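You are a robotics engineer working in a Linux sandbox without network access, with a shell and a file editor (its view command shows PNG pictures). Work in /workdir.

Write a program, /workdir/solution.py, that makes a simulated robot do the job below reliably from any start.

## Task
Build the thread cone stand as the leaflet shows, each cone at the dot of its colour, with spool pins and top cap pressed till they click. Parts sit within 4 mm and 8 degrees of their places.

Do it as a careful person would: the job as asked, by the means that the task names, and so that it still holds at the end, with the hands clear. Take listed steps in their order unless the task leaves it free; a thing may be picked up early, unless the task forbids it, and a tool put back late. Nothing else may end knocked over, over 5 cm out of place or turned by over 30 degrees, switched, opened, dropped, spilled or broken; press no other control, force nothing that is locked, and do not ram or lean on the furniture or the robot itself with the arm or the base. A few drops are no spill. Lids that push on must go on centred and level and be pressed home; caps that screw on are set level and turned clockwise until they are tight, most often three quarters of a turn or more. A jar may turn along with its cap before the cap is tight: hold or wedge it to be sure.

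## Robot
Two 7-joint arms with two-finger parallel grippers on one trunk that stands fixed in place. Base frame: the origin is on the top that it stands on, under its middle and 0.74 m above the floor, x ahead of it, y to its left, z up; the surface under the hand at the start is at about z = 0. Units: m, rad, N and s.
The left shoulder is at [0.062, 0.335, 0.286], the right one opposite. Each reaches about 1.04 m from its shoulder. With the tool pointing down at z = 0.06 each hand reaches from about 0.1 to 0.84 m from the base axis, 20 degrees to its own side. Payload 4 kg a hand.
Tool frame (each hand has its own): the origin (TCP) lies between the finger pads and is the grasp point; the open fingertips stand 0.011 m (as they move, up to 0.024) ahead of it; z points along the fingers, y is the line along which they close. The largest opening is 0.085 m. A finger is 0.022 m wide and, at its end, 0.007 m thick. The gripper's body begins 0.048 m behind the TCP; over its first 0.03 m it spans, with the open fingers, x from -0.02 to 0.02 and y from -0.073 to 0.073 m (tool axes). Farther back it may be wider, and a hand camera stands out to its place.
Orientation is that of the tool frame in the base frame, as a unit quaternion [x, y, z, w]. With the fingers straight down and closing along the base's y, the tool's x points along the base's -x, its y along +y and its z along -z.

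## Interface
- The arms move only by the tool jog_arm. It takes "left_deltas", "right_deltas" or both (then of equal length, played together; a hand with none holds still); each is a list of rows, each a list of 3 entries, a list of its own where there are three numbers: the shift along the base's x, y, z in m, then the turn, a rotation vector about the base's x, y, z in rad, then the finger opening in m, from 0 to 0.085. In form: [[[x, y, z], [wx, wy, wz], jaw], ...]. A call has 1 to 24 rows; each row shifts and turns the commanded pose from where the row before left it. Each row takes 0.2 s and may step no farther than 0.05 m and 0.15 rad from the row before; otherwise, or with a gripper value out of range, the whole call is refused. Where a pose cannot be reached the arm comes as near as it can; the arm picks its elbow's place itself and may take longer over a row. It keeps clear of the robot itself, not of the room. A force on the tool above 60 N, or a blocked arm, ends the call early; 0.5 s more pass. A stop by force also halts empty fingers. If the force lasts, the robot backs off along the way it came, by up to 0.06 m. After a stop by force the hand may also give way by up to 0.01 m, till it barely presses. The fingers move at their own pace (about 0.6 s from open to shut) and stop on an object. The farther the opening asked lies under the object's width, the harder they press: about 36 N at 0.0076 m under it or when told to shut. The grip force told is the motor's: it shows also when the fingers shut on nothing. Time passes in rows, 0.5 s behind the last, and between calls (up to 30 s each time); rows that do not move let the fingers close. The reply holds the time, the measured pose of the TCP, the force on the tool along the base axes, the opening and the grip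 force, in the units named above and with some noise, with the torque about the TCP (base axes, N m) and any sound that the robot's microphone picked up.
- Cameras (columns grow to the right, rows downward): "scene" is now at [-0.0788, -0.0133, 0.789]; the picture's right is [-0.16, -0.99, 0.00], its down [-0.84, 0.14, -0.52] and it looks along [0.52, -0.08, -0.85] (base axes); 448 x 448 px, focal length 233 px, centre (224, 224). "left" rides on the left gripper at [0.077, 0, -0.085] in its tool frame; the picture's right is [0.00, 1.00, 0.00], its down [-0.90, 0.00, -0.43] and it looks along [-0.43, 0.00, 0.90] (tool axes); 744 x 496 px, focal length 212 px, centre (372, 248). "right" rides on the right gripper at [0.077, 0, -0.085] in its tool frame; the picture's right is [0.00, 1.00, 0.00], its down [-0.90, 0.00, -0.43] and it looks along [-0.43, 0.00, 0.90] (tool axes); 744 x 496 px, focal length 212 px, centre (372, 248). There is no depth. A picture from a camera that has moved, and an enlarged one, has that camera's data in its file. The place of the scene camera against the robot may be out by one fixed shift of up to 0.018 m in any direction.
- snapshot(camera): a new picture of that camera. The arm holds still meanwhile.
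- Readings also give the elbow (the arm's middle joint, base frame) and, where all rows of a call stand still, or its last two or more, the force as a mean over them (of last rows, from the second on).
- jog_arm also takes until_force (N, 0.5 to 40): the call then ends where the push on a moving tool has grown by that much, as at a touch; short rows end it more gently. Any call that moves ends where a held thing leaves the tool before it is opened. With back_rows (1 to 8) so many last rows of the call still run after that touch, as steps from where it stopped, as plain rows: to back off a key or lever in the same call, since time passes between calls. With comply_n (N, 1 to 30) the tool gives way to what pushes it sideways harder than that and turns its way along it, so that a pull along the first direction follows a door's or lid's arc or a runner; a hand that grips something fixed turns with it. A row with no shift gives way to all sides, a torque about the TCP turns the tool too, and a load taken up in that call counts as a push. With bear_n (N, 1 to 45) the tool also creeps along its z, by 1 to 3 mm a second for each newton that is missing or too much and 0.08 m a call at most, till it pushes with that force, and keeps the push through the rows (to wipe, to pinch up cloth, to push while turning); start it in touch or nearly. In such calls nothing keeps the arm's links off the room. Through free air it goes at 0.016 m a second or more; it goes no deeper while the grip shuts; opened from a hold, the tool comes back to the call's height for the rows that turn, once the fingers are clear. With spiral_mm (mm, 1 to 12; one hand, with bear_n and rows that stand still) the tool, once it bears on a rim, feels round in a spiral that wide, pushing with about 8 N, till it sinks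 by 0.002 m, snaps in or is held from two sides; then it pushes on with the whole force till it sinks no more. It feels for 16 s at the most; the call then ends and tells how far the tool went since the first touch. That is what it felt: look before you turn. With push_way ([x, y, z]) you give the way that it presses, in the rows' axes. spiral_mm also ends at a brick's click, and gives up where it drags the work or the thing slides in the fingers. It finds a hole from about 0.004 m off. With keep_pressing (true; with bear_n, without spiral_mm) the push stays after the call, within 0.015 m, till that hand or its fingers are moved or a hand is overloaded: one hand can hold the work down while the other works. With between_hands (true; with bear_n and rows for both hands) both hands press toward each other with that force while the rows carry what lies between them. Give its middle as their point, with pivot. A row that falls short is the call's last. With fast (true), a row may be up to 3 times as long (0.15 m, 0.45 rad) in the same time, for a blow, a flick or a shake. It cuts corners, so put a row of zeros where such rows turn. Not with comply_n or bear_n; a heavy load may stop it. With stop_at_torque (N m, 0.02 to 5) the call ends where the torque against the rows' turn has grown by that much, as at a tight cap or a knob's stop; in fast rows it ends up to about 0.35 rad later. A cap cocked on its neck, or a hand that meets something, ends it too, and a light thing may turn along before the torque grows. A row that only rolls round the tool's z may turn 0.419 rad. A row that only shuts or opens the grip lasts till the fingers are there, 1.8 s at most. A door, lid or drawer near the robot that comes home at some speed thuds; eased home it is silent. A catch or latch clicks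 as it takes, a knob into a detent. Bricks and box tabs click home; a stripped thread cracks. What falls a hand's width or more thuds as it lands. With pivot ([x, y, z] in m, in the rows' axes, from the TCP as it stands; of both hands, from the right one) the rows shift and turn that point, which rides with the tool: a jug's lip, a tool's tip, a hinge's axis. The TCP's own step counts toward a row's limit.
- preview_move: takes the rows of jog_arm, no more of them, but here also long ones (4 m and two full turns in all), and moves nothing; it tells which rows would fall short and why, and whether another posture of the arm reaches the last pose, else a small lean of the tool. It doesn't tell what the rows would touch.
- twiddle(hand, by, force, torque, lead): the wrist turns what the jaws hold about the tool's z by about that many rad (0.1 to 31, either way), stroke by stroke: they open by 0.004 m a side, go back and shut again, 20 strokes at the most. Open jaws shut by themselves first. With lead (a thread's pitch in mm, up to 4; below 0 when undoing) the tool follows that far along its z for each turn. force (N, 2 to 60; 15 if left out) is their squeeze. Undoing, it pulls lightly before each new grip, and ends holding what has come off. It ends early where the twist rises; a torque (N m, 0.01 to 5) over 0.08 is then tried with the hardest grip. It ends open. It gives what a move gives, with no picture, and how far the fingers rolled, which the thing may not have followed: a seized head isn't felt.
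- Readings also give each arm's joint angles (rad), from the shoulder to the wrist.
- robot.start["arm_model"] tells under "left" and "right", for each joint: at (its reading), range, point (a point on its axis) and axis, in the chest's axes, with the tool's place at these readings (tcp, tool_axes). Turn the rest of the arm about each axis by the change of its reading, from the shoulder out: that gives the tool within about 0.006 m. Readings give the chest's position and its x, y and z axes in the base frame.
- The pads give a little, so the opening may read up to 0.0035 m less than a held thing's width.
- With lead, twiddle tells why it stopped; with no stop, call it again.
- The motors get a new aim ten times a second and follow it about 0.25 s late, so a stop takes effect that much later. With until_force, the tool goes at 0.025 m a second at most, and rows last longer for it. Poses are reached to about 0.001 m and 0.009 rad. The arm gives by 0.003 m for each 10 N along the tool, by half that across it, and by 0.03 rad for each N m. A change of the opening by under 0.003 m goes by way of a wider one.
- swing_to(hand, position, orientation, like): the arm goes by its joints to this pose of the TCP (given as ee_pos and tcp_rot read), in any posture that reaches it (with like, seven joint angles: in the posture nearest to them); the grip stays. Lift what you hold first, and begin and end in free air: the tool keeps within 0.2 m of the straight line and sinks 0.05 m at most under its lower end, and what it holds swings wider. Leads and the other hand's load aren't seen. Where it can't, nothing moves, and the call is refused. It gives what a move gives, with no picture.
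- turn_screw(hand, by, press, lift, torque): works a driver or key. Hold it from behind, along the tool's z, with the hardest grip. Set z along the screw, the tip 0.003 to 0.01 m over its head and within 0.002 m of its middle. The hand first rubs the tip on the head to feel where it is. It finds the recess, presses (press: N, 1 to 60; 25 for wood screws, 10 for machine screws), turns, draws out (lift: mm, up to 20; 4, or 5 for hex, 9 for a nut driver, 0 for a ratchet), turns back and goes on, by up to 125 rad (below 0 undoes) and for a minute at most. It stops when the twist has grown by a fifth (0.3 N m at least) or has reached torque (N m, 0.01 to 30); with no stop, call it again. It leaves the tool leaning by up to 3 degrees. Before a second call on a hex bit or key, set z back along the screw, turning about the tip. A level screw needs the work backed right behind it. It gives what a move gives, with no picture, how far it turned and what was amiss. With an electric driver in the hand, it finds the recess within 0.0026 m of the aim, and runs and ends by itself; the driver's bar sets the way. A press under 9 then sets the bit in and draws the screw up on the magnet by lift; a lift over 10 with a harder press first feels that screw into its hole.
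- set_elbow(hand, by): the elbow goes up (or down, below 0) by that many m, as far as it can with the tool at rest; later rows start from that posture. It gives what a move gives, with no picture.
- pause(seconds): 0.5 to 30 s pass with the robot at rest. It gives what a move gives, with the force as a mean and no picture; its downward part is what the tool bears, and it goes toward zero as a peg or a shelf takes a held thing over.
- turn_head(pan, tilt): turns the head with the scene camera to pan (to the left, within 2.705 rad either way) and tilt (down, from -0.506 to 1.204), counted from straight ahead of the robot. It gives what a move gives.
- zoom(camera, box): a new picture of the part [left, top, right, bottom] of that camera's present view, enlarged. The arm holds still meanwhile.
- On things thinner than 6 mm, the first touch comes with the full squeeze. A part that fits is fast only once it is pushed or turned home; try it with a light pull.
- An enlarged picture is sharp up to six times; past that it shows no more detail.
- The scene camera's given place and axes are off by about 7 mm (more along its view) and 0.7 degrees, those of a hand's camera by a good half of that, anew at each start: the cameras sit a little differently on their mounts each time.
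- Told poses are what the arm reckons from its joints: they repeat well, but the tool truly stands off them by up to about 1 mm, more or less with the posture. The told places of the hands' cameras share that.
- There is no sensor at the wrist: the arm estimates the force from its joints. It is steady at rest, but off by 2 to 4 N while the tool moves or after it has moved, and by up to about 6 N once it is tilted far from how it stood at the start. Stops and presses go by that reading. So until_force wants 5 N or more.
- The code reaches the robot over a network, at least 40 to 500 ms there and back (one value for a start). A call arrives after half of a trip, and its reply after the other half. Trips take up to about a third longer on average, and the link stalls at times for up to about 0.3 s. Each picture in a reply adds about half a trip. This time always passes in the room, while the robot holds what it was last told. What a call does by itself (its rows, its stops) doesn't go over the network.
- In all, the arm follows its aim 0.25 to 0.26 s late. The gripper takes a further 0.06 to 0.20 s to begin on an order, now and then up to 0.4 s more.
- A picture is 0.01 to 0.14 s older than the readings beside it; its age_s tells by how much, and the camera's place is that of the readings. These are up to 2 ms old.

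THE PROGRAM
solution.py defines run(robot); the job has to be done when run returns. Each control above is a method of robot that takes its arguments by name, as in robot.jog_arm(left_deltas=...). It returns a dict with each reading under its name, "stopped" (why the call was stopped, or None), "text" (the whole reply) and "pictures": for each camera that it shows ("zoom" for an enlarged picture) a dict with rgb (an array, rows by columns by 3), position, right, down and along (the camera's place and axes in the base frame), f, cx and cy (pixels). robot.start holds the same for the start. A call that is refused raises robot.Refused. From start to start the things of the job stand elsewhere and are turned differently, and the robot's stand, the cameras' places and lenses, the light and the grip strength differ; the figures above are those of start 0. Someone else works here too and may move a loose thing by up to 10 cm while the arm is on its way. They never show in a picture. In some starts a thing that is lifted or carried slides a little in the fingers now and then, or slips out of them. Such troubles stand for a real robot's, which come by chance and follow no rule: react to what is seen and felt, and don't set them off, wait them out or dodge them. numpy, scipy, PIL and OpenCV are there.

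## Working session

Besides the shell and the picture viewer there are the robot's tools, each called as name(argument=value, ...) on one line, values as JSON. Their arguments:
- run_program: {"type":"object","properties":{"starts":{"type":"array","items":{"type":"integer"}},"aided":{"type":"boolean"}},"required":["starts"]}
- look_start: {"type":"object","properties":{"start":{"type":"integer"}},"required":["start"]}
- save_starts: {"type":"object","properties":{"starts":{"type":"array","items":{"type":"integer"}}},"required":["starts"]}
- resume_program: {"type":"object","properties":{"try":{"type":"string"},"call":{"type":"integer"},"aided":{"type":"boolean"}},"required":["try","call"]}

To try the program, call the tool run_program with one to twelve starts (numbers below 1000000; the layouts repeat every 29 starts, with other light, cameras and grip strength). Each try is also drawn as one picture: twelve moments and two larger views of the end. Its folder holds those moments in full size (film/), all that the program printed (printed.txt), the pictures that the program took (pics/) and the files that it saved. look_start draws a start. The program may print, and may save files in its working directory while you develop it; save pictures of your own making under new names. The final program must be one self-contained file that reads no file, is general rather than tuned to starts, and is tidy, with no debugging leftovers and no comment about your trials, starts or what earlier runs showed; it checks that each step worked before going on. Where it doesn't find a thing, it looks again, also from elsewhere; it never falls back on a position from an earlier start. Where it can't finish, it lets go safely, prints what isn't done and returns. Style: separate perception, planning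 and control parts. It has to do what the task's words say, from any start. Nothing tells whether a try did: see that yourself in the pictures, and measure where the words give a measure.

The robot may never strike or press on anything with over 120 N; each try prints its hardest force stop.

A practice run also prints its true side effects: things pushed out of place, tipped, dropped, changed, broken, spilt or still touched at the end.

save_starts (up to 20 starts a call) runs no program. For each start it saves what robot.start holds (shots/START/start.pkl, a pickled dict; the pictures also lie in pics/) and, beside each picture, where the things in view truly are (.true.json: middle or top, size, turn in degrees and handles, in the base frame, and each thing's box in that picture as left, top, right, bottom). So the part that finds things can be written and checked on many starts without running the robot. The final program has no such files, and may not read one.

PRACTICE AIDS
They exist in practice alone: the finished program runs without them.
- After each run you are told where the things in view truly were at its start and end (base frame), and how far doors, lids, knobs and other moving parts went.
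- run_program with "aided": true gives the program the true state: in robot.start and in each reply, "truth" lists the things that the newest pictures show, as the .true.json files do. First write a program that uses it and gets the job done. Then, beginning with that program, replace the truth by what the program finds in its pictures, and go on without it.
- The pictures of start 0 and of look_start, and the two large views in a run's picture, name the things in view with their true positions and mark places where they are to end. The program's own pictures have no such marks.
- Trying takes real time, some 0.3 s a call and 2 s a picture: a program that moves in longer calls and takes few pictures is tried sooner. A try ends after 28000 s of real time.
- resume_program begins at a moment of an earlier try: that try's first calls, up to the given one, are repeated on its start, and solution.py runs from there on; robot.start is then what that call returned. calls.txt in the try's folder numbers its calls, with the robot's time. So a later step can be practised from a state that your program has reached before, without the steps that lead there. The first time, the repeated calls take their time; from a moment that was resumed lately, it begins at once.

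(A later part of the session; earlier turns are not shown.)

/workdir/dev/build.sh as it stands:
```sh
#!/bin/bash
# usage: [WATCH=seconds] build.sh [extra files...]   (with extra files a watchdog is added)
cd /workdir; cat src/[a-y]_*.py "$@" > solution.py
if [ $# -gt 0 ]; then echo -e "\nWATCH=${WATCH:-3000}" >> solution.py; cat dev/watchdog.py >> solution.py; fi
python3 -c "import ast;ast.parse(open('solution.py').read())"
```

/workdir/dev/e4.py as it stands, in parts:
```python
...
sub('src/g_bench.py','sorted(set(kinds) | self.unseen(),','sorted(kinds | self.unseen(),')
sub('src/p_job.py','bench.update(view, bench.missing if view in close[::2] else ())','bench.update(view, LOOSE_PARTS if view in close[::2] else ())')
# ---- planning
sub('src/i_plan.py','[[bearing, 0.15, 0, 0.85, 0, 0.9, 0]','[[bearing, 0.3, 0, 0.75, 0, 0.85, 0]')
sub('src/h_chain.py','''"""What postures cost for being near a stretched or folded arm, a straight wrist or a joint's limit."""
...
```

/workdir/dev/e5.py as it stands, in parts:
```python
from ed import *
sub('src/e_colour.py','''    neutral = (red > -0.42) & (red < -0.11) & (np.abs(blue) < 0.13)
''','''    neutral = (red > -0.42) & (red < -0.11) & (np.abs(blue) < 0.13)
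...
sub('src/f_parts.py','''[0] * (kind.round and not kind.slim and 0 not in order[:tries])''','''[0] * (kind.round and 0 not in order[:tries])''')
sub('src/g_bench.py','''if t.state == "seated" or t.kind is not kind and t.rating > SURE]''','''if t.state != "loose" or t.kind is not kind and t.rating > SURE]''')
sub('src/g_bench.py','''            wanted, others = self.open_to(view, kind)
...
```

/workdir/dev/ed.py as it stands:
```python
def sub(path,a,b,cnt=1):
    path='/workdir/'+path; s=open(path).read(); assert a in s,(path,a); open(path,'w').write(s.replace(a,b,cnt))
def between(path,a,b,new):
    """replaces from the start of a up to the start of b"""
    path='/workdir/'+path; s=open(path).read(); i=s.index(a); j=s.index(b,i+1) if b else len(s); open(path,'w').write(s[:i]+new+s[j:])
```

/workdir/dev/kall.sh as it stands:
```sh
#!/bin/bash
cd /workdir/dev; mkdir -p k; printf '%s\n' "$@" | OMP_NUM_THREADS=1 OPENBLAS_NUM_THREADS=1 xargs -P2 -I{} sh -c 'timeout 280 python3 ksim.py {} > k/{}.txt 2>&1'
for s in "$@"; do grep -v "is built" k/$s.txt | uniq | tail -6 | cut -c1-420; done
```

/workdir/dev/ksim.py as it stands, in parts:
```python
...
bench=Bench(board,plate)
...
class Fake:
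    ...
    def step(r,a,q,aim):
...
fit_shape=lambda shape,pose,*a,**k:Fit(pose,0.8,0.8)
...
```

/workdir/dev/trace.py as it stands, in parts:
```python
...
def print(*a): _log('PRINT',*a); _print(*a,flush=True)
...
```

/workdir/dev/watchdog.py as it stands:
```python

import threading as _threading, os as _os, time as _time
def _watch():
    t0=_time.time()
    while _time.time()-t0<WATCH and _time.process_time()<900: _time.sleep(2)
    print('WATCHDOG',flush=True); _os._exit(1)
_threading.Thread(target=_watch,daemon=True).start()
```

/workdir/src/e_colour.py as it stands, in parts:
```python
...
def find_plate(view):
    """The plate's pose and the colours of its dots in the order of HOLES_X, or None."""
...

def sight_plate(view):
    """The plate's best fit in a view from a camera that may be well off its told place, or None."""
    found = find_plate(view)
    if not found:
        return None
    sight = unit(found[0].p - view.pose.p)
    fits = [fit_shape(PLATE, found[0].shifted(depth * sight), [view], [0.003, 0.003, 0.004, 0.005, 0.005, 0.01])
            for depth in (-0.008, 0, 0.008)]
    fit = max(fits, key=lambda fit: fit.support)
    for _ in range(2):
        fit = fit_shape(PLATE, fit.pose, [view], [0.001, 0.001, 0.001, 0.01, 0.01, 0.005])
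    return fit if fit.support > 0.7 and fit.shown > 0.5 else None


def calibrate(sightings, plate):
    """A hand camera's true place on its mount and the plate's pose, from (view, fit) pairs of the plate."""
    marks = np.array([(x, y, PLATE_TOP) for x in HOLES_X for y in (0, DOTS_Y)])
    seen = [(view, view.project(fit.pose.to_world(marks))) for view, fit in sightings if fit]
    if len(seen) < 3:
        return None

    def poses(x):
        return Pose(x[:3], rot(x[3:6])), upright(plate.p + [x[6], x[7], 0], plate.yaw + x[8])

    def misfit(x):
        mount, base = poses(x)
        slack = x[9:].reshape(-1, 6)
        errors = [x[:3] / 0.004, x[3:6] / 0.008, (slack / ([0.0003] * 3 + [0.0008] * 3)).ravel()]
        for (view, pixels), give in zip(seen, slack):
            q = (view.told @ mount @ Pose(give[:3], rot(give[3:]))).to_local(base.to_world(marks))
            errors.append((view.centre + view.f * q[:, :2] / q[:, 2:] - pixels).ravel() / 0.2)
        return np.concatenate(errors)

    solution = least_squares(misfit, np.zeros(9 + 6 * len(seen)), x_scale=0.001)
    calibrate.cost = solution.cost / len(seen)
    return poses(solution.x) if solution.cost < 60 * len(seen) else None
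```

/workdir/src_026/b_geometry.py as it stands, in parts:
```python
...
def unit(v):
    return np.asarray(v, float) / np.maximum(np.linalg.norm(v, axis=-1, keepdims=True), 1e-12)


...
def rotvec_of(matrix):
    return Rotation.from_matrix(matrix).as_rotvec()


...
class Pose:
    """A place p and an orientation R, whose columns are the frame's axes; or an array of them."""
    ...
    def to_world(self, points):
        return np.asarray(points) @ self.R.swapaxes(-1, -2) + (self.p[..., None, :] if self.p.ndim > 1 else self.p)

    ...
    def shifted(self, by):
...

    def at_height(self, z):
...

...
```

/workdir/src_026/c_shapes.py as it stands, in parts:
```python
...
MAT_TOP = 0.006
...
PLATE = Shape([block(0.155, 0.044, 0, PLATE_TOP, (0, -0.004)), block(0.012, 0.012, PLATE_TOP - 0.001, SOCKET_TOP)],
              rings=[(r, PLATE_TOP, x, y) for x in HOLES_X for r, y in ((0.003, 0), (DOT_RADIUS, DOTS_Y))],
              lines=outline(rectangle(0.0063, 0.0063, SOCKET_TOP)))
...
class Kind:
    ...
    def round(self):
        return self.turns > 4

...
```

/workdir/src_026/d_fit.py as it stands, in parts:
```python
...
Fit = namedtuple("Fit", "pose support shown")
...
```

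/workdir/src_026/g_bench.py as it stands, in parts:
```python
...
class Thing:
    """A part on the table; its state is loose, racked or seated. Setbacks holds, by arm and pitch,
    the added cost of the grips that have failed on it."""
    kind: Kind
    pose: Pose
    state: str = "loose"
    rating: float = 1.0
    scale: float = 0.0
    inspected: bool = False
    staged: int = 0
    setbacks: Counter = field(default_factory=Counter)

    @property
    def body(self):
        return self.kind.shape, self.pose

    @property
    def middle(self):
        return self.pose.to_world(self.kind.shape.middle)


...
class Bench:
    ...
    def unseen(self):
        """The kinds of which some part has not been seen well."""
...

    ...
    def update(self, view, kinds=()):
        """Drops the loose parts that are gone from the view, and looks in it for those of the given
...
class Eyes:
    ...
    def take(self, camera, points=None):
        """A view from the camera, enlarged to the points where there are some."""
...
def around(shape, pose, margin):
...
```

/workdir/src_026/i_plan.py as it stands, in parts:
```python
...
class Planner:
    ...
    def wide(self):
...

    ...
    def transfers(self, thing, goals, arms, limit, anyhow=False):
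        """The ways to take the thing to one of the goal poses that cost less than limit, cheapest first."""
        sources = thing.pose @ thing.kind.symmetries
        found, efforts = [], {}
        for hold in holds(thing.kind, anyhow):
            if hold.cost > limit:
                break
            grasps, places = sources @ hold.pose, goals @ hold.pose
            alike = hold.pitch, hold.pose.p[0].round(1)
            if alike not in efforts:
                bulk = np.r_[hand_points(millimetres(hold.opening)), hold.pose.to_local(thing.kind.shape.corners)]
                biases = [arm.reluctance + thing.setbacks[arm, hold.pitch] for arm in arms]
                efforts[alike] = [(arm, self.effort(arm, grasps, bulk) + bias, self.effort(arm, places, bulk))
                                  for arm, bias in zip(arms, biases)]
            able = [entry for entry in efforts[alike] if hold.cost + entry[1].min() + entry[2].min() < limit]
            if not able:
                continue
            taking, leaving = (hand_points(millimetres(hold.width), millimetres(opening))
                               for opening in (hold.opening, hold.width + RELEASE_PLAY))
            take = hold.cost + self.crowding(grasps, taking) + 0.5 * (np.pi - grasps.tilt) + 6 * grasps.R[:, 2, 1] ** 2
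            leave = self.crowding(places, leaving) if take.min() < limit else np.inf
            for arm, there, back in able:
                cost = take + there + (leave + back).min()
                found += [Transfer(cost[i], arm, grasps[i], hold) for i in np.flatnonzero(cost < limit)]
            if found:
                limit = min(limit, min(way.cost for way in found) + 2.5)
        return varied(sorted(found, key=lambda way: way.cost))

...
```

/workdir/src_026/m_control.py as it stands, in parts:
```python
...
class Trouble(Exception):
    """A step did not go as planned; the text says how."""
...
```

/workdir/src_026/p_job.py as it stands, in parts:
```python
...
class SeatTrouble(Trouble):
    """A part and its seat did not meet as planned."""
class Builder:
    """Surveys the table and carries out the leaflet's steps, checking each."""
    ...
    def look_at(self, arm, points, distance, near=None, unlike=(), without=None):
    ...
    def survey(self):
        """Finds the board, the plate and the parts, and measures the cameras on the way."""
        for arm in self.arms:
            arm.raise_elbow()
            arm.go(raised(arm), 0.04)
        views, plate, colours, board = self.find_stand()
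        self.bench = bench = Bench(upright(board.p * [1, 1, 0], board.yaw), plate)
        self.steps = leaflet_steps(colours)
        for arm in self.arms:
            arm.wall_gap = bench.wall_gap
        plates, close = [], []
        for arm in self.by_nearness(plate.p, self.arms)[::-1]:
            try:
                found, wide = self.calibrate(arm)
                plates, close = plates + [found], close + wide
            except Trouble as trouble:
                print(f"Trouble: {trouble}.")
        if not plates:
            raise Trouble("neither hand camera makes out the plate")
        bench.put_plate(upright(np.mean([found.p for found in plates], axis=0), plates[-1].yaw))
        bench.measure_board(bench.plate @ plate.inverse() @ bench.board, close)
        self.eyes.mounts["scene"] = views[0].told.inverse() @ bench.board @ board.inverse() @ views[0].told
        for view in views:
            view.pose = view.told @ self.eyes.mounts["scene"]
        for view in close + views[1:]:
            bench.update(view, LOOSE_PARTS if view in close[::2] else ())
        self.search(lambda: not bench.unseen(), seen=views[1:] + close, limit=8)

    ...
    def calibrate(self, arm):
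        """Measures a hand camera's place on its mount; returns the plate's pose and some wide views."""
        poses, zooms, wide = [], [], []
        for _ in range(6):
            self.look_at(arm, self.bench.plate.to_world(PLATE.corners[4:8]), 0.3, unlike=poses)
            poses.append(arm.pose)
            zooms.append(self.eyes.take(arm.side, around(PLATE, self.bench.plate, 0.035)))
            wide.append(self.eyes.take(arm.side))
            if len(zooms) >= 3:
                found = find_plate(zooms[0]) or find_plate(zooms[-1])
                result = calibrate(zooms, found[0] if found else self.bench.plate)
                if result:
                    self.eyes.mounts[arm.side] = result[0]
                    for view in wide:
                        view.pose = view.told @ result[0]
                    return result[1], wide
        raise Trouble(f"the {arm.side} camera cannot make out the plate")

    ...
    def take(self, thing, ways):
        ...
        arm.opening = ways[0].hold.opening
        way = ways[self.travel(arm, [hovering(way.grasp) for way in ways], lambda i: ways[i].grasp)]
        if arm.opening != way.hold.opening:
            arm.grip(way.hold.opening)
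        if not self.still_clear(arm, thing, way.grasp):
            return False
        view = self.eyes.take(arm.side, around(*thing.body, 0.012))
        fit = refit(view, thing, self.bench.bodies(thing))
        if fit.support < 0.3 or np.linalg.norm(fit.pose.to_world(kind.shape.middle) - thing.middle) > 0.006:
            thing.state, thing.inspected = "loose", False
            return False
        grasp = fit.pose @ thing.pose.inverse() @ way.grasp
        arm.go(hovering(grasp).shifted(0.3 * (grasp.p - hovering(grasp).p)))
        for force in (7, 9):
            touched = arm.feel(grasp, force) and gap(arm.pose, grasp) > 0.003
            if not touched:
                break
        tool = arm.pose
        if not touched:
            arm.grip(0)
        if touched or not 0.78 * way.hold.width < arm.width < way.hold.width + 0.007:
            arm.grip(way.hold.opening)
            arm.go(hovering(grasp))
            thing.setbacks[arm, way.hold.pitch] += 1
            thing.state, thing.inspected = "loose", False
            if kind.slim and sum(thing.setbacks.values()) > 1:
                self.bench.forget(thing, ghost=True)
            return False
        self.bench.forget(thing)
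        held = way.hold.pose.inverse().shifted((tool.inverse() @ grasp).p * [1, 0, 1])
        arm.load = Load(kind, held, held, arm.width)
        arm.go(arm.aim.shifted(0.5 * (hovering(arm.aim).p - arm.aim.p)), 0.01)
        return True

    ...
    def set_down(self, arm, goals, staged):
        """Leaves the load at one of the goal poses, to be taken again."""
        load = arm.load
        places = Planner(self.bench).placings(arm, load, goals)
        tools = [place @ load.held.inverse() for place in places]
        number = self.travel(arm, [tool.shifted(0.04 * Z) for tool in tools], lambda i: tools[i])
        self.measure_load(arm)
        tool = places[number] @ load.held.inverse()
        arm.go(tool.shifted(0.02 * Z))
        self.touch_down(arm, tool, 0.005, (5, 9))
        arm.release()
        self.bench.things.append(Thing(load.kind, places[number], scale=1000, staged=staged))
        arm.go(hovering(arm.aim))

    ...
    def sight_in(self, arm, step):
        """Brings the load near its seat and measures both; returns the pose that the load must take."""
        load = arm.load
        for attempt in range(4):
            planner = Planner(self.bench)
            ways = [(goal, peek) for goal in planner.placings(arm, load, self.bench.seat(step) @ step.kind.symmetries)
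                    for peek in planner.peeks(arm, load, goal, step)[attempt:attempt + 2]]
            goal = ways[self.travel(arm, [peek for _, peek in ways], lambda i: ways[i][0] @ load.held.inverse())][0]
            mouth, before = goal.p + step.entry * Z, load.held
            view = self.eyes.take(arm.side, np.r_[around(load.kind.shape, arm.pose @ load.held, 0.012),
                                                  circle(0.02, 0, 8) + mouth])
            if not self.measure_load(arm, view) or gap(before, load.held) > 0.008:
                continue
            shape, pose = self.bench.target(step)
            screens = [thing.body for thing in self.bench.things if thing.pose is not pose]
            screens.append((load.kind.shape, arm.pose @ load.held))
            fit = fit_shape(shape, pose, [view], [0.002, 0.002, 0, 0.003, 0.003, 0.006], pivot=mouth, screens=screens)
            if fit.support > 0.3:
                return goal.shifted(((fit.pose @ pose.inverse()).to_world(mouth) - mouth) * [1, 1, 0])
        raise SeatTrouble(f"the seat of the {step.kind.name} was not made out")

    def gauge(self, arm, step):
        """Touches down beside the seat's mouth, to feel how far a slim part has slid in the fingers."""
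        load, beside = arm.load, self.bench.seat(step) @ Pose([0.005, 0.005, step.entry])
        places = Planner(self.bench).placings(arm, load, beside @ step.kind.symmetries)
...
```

View /workdir/m1.png

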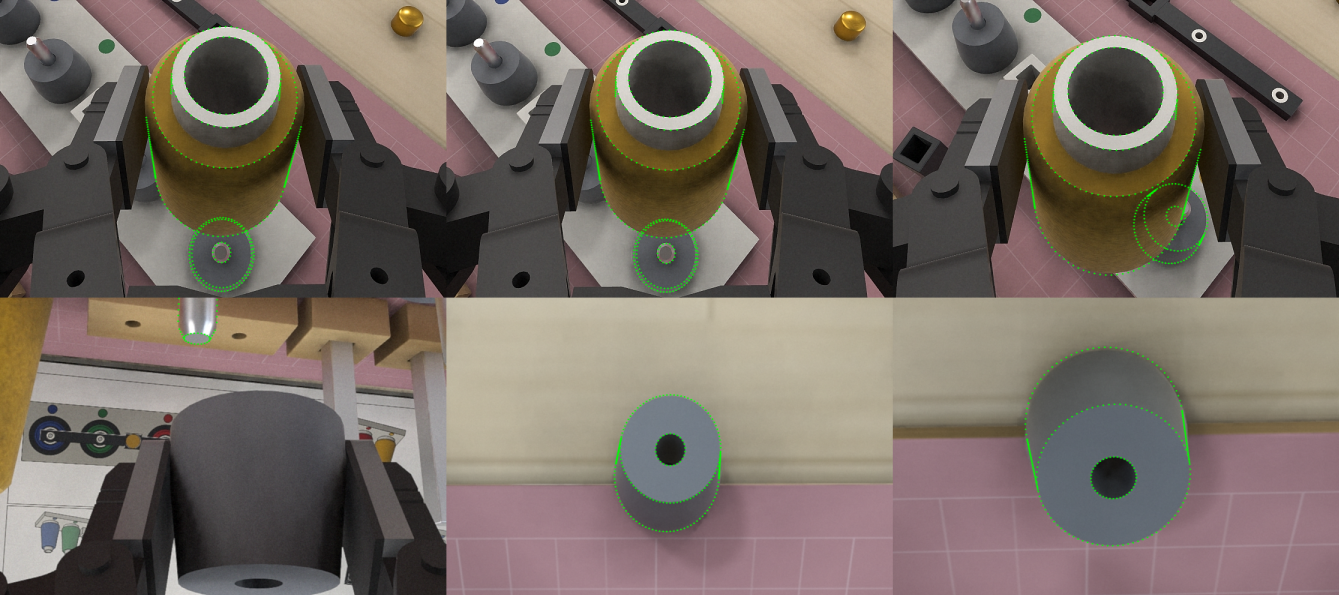

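```bash
cd /workdir/dev; python3 - <<'E'
from ed import *
between('src/e_colour.py','def sight_plate(view):','def calibrate(sightings','''def sight_plate(view, guess):
    """The plate's fit in a view from a camera that may be well off its told place, or None."""
    found = find_plate(view)
    start, spread = (found[0], 0.003) if found else (guess, 0.006)
    sight = unit(start.p - view.pose.p)
    fits = [fit_shape(PLATE, start.shifted(depth * sight), [view], [spread, spread, 0.004, 0.005, 0.005, 3 * spread])
            for depth in (-0.008, 0, 0.008)]
    fit = max(fits, key=lambda fit: fit.support)
    for _ in range(2):
        fit = fit_shape(PLATE, fit.pose, [view], [0.001, 0.001, 0.001, 0.01, 0.01, 0.005])
    return fit if fit.support > 0.65 and fit.shown > 0.5 else None


''')
sub('src/e_colour.py','''def calibrate(sightings, plate):
    """A hand camera's true place on its mount and the plate's pose, from (view, fit) pairs of the plate."""''','''def calibrate(sightings):
    """A hand camera's true place on its mount and the plate's pose, from (view, fit) pairs of the plate;
    None if they do not agree."""''')
sub('src/e_colour.py','''for view, fit in sightings if fit]
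    if len(seen) < 3:
        return None
''','''for view, fit in sightings]
    plate = sightings[0][1].pose.at_height(MAT_TOP)
''')
sub('src/e_colour.py',"    calibrate.cost = solution.cost / len(seen)\n","")
sub('src/e_colour.py',"60 * len(seen)","12 * len(seen)")
between('src/p_job.py','        poses, zooms, wide = [], [], []','        raise Trouble(f"the {arm.side} camera cannot','''        plate, poses, sightings, wide = self.bench.plate, [], [], []
        for _ in range(7):
            self.look_at(arm, plate.to_world(PLATE.corners[4:8]), 0.3, unlike=poses)
            poses.append(arm.pose)
            view = self.eyes.take(arm.side, around(PLATE, plate, 0.035))
            wide.append(self.eyes.take(arm.side))
            fit = sight_plate(view, sightings[-1][1].pose if sightings else plate)
            if fit:
                earlier, sightings = sightings, sightings + [(view, fit)]
                for pair in itertools.combinations(earlier, 2):
                    result = calibrate([*pair, (view, fit)])
                    if result:
                        self.eyes.mounts[arm.side] = result[0]
                        for view in wide:
                            view.pose = view.told @ result[0]
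                        return result[1], wide
''')
sub('src/g_bench.py','    scale: float = 0.0\n','    scale: float = 1000.0\n')
sub('src/p_job.py','Thing(load.kind, places[number], scale=1000, staged=staged))','Thing(load.kind, places[number], staged=staged, setbacks=Counter({arm: load.setbacks})))')
sub('src/p_job.py','''        self.bench.things.append(Thing(load.kind, places[number], staged=staged, setbacks=Counter({arm: load.setbacks})))
''','''        setbacks = Counter({arm: load.setbacks})
        self.bench.things.append(Thing(load.kind, places[number], staged=staged, setbacks=setbacks))
''')
sub('src/i_plan.py','biases = [arm.reluctance + thing.setbacks[arm, hold.pitch] for arm in arms]','biases = [arm.reluctance + thing.setbacks[arm] + thing.setbacks[arm, hold.pitch] for arm in arms]')
sub('src/g_bench.py','''Setbacks holds, by arm and pitch,
    the added cost''','''Setbacks holds, by arm or by arm and
    pitch, the added cost''')
sub('src/p_job.py','''> 0.006:
            thing.state, thing.inspected = "loose", False''','''> 0.006:
            thing.setbacks[arm, way.hold.pitch] += 0.5
            thing.setbacks[arm] += 0.5
            thing.state, thing.inspected = "loose", False''')
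sub('src/p_job.py',"if kind.slim and sum(thing.setbacks.values()) > 1:","if kind.slim and sum(thing.setbacks.values()) > 1 + 4 * thing.staged:")
sub('src/p_job.py','''        """Brings the load near its seat and measures both; returns the pose that the load must take."""
        load = arm.load
''','''        """Brings the load near its seat and measures both; returns the pose that the load must take. A seat
        that does not show is taken to be where it was last seen, once the plate has been checked."""
        load, unsighted = arm.load, None
''')
sub('src/p_job.py','''- mouth) * [1, 1, 0])
        raise SeatTrouble(f"the seat of the {step.kind.name} was not made out")
''','''- mouth) * [1, 1, 0])
            unsighted = goal
        if unsighted is None or not load.setbacks:
            raise SeatTrouble(f"the seat of the {step.kind.name} was not made out")
        return unsighted
''')
E
cd ..; awk 'length>120 {print FILENAME": "FNR}' src/*.py; grep -n "calibrate\|scale" dev/ksim.py dev/trace.py | head -20; sed -n '/def calibrate(self/,/def search/p' src/p_job.py; sed -n '/^def calibrate/,$p' src/e_colour.py; sed -n '/def sight_in/,/def gauge/p' src/p_job.py
```

```text
dev/ksim.py:22:        bench.things.append(Thing(k,resting(k.shape,R,np.array(t['centre']),bench.ground),scale=1000))
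dev/ksim.py:24:if s==-1: bench.things.append(Thing(CAP,resting(CAP.shape,rot(Z*0.7)@rot(Y*np.pi/2),np.array([0.147,-0.37,0]),bench.ground),scale=1000))
dev/ksim.py:28:    bench.things.append(Thing(CAP,resting(CAP.shape,rot(Z*np.radians(_yaw))@rot(Y*np.radians(_tilt)),np.array([_x,_y,0]),bench.ground),scale=1000))
dev/ksim.py:38:        bench.things.append(Thing(k,P,scale=1000)); V and print('made',th(bench.things[-1]))
dev/ksim.py:43:            bench.things.append(Thing(k,P,scale=1000)); V and print('made up',k.name,p)
dev/ksim.py:110:    def scale(s,p): return np.full(len(p),1000)
dev/ksim.py:117:find_plate=lambda v:(plate,list(COLOURS)); calibrate=lambda z,p:(Pose(),plate)
dev/ksim.py:136:        try: b.calibrate(arm)
dev/trace.py:49:    if caller not in('fit_part','find_plate','calibrate','<genexpr>','<listcomp>','fit_held','fits_from','fit_slim','_back_in_rack'):
dev/trace.py:56:_wrap(Builder,'calibrate',after=lambda r,dt,b,a:_log('calibrated',a.side,len(r[1]),_mm(b.eyes.mounts[a.side].p),rotvec_of(b.eyes.mounts[a.side].R),'plate',r[0].p,r[0].yaw.round(4)))
    def calibrate(self, arm):
        """Measures a hand camera's place on its mount; returns the plate's pose and some wide views."""
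        plate, poses, sightings, wide = self.bench.plate, [], [], []
        for _ in range(7):
            self.look_at(arm, plate.to_world(PLATE.corners[4:8]), 0.3, unlike=poses)
            poses.append(arm.pose)
            view = self.eyes.take(arm.side, around(PLATE, plate, 0.035))
            wide.append(self.eyes.take(arm.side))
            fit = sight_plate(view, sightings[-1][1].pose if sightings else plate)
            if fit:
                earlier, sightings = sightings, sightings + [(view, fit)]
                for pair in itertools.combinations(earlier, 2):
                    result = calibrate([*pair, (view, fit)])
                    if result:
                        self.eyes.mounts[arm.side] = result[0]
                        for view in wide:
                            view.pose = view.told @ result[0]
                        return result[1], wide
        raise Trouble(f"the {arm.side} camera cannot make out the plate")

    def search(self, found, seen=(), limit=16):
def calibrate(sightings):
    """A hand camera's true place on its mount and the plate's pose, from (view, fit) pairs of the plate;
    None if they do not agree."""
    marks = np.array([(x, y, PLATE_TOP) for x in HOLES_X for y in (0, DOTS_Y)])
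    seen = [(view, view.project(fit.pose.to_world(marks))) for view, fit in sightings]
    plate = sightings[0][1].pose.at_height(MAT_TOP)

    def poses(x):
        return Pose(x[:3], rot(x[3:6])), upright(plate.p + [x[6], x[7], 0], plate.yaw + x[8])

    def misfit(x):
        mount, base = poses(x)
        slack = x[9:].reshape(-1, 6)
        errors = [x[:3] / 0.004, x[3:6] / 0.008, (slack / ([0.0003] * 3 + [0.0008] * 3)).ravel()]
        for (view, pixels), give in zip(seen, slack):
            q = (view.told @ mount @ Pose(give[:3], rot(give[3:]))).to_local(base.to_world(marks))
            errors.append((view.centre + view.f * q[:, :2] / q[:, 2:] - pixels).ravel() / 0.2)
        return np.concatenate(errors)

    solution = least_squares(misfit, np.zeros(9 + 6 * len(seen)), x_scale=0.001)
    return poses(solution.x) if solution.cost < 12 * len(seen) else None


    def sight_in(self, arm, step):
        """Brings the load near its seat and measures both; returns the pose that the load must take. A seat
        that does not show is taken to be where it was last seen, once the plate has been checked."""
        load, unsighted = arm.load, None
        for attempt in range(4):
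            planner = Planner(self.bench)
            ways = [(goal, peek) for goal in planner.placings(arm, load, self.bench.seat(step) @ step.kind.symmetries)
                    for peek in planner.peeks(arm, load, goal, step)[attempt:attempt + 2]]
            goal = ways[self.travel(arm, [peek for _, peek in ways], lambda i: ways[i][0] @ load.held.inverse())][0]
            mouth, before = goal.p + step.entry * Z, load.held
            view = self.eyes.take(arm.side, np.r_[around(load.kind.shape, arm.pose @ load.held, 0.012),
                                                  circle(0.02, 0, 8) + mouth])
            if not self.measure_load(arm, view) or gap(before, load.held) > 0.008:
                continue
            shape, pose = self.bench.target(step)
            screens = [thing.body for thing in self.bench.things if thing.pose is not pose]
            screens.append((load.kind.shape, arm.pose @ load.held))
            fit = fit_shape(shape, pose, [view], [0.002, 0.002, 0, 0.003, 0.003, 0.006], pivot=mouth, screens=screens)
            if fit.support > 0.3:
                return goal.shifted(((fit.pose @ pose.inverse()).to_world(mouth) - mouth) * [1, 1, 0])
            unsighted = goal
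        if unsighted is None or not load.setbacks:
            raise SeatTrouble(f"the seat of the {step.kind.name} was not made out")
        return unsighted

    def gauge(self, arm, step):
```

```bash
cd /workdir/dev; python3 - <<'E'
from ed import *
sub('src/p_job.py','        load, unsighted = arm.load, None\n','        load = arm.load\n')
between('src/p_job.py','            unsighted = goal\n','    def gauge','''            if load.setbacks and attempt > 1:
                return goal
        raise SeatTrouble(f"the seat of the {step.kind.name} was not made out")

''')
sub('src/p_job.py','''            thing.state, thing.inspected = "loose", False
            if kind.slim and sum(thing.setbacks.values()) > 1 + 4 * thing.staged:''','''            thing.state, thing.inspected, thing.misses = "loose", False, thing.misses + 1
            if kind.slim and thing.misses > 1:''')
sub('src/p_job.py','''            thing.setbacks[arm, way.hold.pitch] += 0.5
            thing.setbacks[arm] += 0.5
''','''            thing.setbacks.update({arm: 0.5, (arm, way.hold.pitch): 0.5})
''')
sub('src/g_bench.py','    staged: int = 0\n','    staged: int = 0\n    misses: int = 0\n')
between('src/g_bench.py','    """A part on the table;','    kind: Kind\n    pose: Pose\n    state','''    """A part on the table; its state is loose, racked or seated. Staged counts how often it was put aside,
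    misses how often the fingers missed it. Setbacks holds, by arm or by arm and pitch, the added cost of the
    grips that have failed on it."""
''')
sub('src/p_job.py','''                        for view in wide:
                            view.pose = view.told @ result[0]
                        return result[1], wide
''','''                        return result[1], wide
''')
sub('src/p_job.py','''        for view in views:
            view.pose = view.told @ self.eyes.mounts["scene"]
''','''        for view in views + close:
            view.pose = view.told @ self.eyes.mounts["scene"]
''') if False else None
between('src/p_job.py','        plate, poses, sightings, wide = self.bench.plate','        raise Trouble(f"the {arm.side} camera cannot','''        plate, poses, sightings, wide = self.bench.plate, [], [], []
        for _ in range(7):
            self.look_at(arm, plate.to_world(PLATE.corners[4:8]), 0.3, unlike=poses)
            poses.append(arm.pose)
            zoom = self.eyes.take(arm.side, around(PLATE, plate, 0.035))
            wide.append(self.eyes.take(arm.side))
            fit = sight_plate(zoom, sightings[-1][1].pose if sightings else plate)
            if not fit:
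                continue
            results = (calibrate([*pair, (zoom, fit)]) for pair in itertools.combinations(sightings, 2))
            for mount, found in filter(None, results):
                self.eyes.mounts[arm.side] = mount
                for view in wide:
                    view.pose = view.told @ mount
                return found, wide
            sightings.append((zoom, fit))
''')
sub('dev/ksim.py','calibrate=lambda z,p:(Pose(),plate)','calibrate=lambda z:(Pose(),plate); sight_plate=lambda v,g:Fit(plate,1,1)')
E
cd ..; awk 'length>120 {print FILENAME": "FNR}' src/*.py
cat > dev/survey_only.py <<'E'

def run(robot):
    b = Builder(robot)
    b.survey()
    for k, m in b.eyes.mounts.items():
        print(k, (m.p*1000).round(1), (rotvec_of(m.R)*1000).round(1), end="; ")
    print("plate", b.bench.plate.p.round(4), "unseen", [k.name for k in b.bench.unseen()], "things", len(b.bench.things))
E
(cd dev; timeout 200 ./kall.sh 22 27 | cut -c1-330); WATCH=500 ./dev/build.sh dev/survey_only.py
```

```text
Traceback (most recent call last):
  File "/workdir/dev/ksim.py", line 10, in <module>
    d=pickle.load(open(f'/workdir/shots/{s}/start.pkl','rb')); T=truth(s)
                  ~~~~^^^^^^^^^^^^^^^^^^^^^^^^^^^^^^^^^^^^^^
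FileNotFoundError: [Errno 2] No such file or directory: '/workdir/shots/22/start.pkl'
Traceback (most recent call last):
  File "/workdir/dev/ksim.py", line 10, in <module>
    d=pickle.load(open(f'/workdir/shots/{s}/start.pkl','rb')); T=truth(s)
                  ~~~~^^^^^^^^^^^^^^^^^^^^^^^^^^^^^^^^^^^^^^
FileNotFoundError: [Errno 2] No such file or directory: '/workdir/shots/27/start.pkl'
```

run_program(starts=[22,27], aided=true)

```text
start 22: the program ran to its end; ended at 79 s after 51 calls; force stops 0; side effects: none; picture: runs/028_start22/film.png
truly, at the start (base frame, m): cone holder middle [0.235, 0.272, 0.023], turned -81.0 degrees; yellow thread cone middle [0.441, -0.348, 0.062], turned -103.0 degrees; cone holder middle [0.3, 0.333, 0.021], turned 132.0 degrees; red thread cone middle [0.305, -0.427, 0.056], turned -141.0 degrees; cone holder middle [0.179, -0.326, 0.023], turned 85.0 degrees; green thread cone middle [0.411, 0.275, 0.062], turned -90.0 degrees; cone holder middle [0.16, -0.136, 0.022], turned 165.0 degrees; blue thread cone middle [0.439, 0.174, 0.062], turned 2.0 degrees; lower mast middle [0.451, 0.005, 0.059], turned -90.0 degrees; mast joiner middle [0.507, 0.24, 0.03], turned -163.0 degrees; upper mast middle [0.451, -0.045, 0.058], turned -90.0 degrees; thread guide bar middle [0.149, 0.091, 0.009], turned -104.0 degrees; spool pin middle [0.451, 0.105, 0.051], turned -90.0 degrees; spool pin middle [0.451, 0.055, 0.051], turned -90.0 degrees; spool pin middle [0.451, -0.095, 0.051], turned -90.0 degrees; spool pin middle [0.451, -0.145, 0.051], turned -90.0 degrees
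truly, at the end (base frame, m): cone holder middle [0.235, 0.272, 0.023], turned -81.0 degrees; yellow thread cone middle [0.441, -0.348, 0.062], turned -103.0 degrees; cone holder middle [0.3, 0.333, 0.021], turned 132.0 degrees; red thread cone middle [0.305, -0.427, 0.056], turned -141.0 degrees; cone holder middle [0.179, -0.326, 0.023], turned 85.0 degrees; green thread cone middle [0.411, 0.275, 0.062], turned -90.0 degrees; cone holder middle [0.16, -0.136, 0.022], turned 165.0 degrees; blue thread cone middle [0.439, 0.174, 0.062], turned 2.0 degrees; lower mast middle [0.451, 0.005, 0.059], turned -90.0 degrees; mast joiner middle [0.507, 0.24, 0.03], turned -163.0 degrees; upper mast middle [0.451, -0.045, 0.058], turned -90.0 degrees; thread guide bar middle [0.149, 0.091, 0.009], turned -104.0 degrees; spool pin middle [0.451, 0.105, 0.051], turned -90.0 degrees; spool pin middle [0.451, 0.055, 0.051], turned -90.0 degrees; spool pin middle [0.451, -0.095, 0.051], turned -90.0 degrees; spool pin middle [0.451, -0.145, 0.051], turned -90.0 degrees
left [-6.3  0.6 -7.9] [5.  3.4 1.9]; right [-0.6 -1.  -5.8] [ 1.4 -1.7 -0.2]; scene [11.5 54.1  7.5] [ 43.3 -20.9  -0.4]; plate [ 0.3311 -0.0196  0.006 ] unseen [] things 17

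start 27: the program ran to its end; ended at 67 s after 49 calls; force stops 0; side effects: none; picture: runs/028_start27/film.png
truly, at the start (base frame, m): cone holder middle [0.179, 0.38, 0.017], turned -11.0 degrees; yellow thread cone middle [0.443, -0.209, 0.062], turned -143.0 degrees; cone holder middle [0.09, 0.116, 0.017], turned -151.0 degrees; red thread cone middle [0.412, -0.312, 0.062], turned -161.0 degrees; cone holder middle [0.166, -0.364, 0.021], turned 80.0 degrees; green thread cone middle [0.399, 0.4, 0.056], turned -122.0 degrees; cone holder middle [0.195, -0.264, 0.023], turned 135.0 degrees; blue thread cone middle [0.471, 0.169, 0.062], turned -176.0 degrees; lower mast middle [0.451, 0.005, 0.059], turned -90.0 degrees; mast joiner middle [0.224, 0.298, 0.03], turned -65.0 degrees; upper mast middle [0.451, -0.045, 0.058], turned -90.0 degrees; thread guide bar middle [0.241, -0.027, 0.011], turned -89.0 degrees; spool pin middle [0.451, 0.105, 0.051], turned -90.0 degrees; spool pin middle [0.451, 0.055, 0.051], turned -90.0 degrees; spool pin middle [0.451, -0.095, 0.051], turned -90.0 degrees; spool pin middle [0.451, -0.145, 0.051], turned -90.0 degrees
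truly, at the end (base frame, m): cone holder middle [0.179, 0.38, 0.017], turned -11.0 degrees; yellow thread cone middle [0.443, -0.209, 0.062], turned -143.0 degrees; cone holder middle [0.09, 0.116, 0.017], turned -151.0 degrees; red thread cone middle [0.412, -0.312, 0.062], turned -161.0 degrees; cone holder middle [0.166, -0.364, 0.021], turned 80.0 degrees; green thread cone middle [0.399, 0.4, 0.056], turned -122.0 degrees; cone holder middle [0.195, -0.264, 0.023], turned 135.0 degrees; blue thread cone middle [0.471, 0.169, 0.062], turned -176.0 degrees; lower mast middle [0.451, 0.005, 0.059], turned -90.0 degrees; mast joiner middle [0.224, 0.298, 0.03], turned -65.0 degrees; upper mast middle [0.451, -0.045, 0.058], turned -90.0 degrees; thread guide bar middle [0.241, -0.027, 0.011], turned -89.0 degrees; spool pin middle [0.451, 0.105, 0.051], turned -90.0 degrees; spool pin middle [0.451, 0.055, 0.051], turned -90.0 degrees; spool pin middle [0.451, -0.095, 0.051], turned -90.0 degrees; spool pin middle [0.451, -0.145, 0.051], turned -90.0 degrees
left [-4.   6.1 -6.2] [-11.5  -4.8   1.7]; right [-1.7  0.7  4.3] [-2.4  0.1  0.9]; scene [-31.4  53.8   1.5] [51.2 17.9  7.9]; plate [ 0.3308 -0.0196  0.006 ] unseen [] things 17
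```

```bash
cd /workdir; (cd dev; timeout 200 ./kall.sh 3 16 | cut -c1-260); ./dev/build.sh; rm -rf src_029; cp -r src src_029; cp solution.py solution_029.py; grep -c WATCH solution.py
```

```text
3 t 687 calls 320 elb 4 wall 0.161 arms 0.178 cpu 57 pinL0 pinL0 pinL0 pinL0 holL35 holR12 holR12 holR0 conL12 conL0 conL0 conL12 masL0 joiR0 masR0 barR0 capR35 ['hit left [0.33 0.03 0.01] spool pin', 'hit left [0.33 0.03 0.02] lower mast', 'hit right [0.33 0.
16 t 679 calls 315 elb 4 wall 0.141 arms 0.173 cpu 61 pinR0 pinR0 pinR12 pinR24 holR0 holR0 holR0 holR24 conR0 conR35 conR0 conR45 masR0 joiL12 masR12 barR0 capR55 ['hit right [ 0.57 -0.02  0.01] spool pin', 'hit right [ 0.57 -0.02  0.02] lower mast', 'hit rig
0
```

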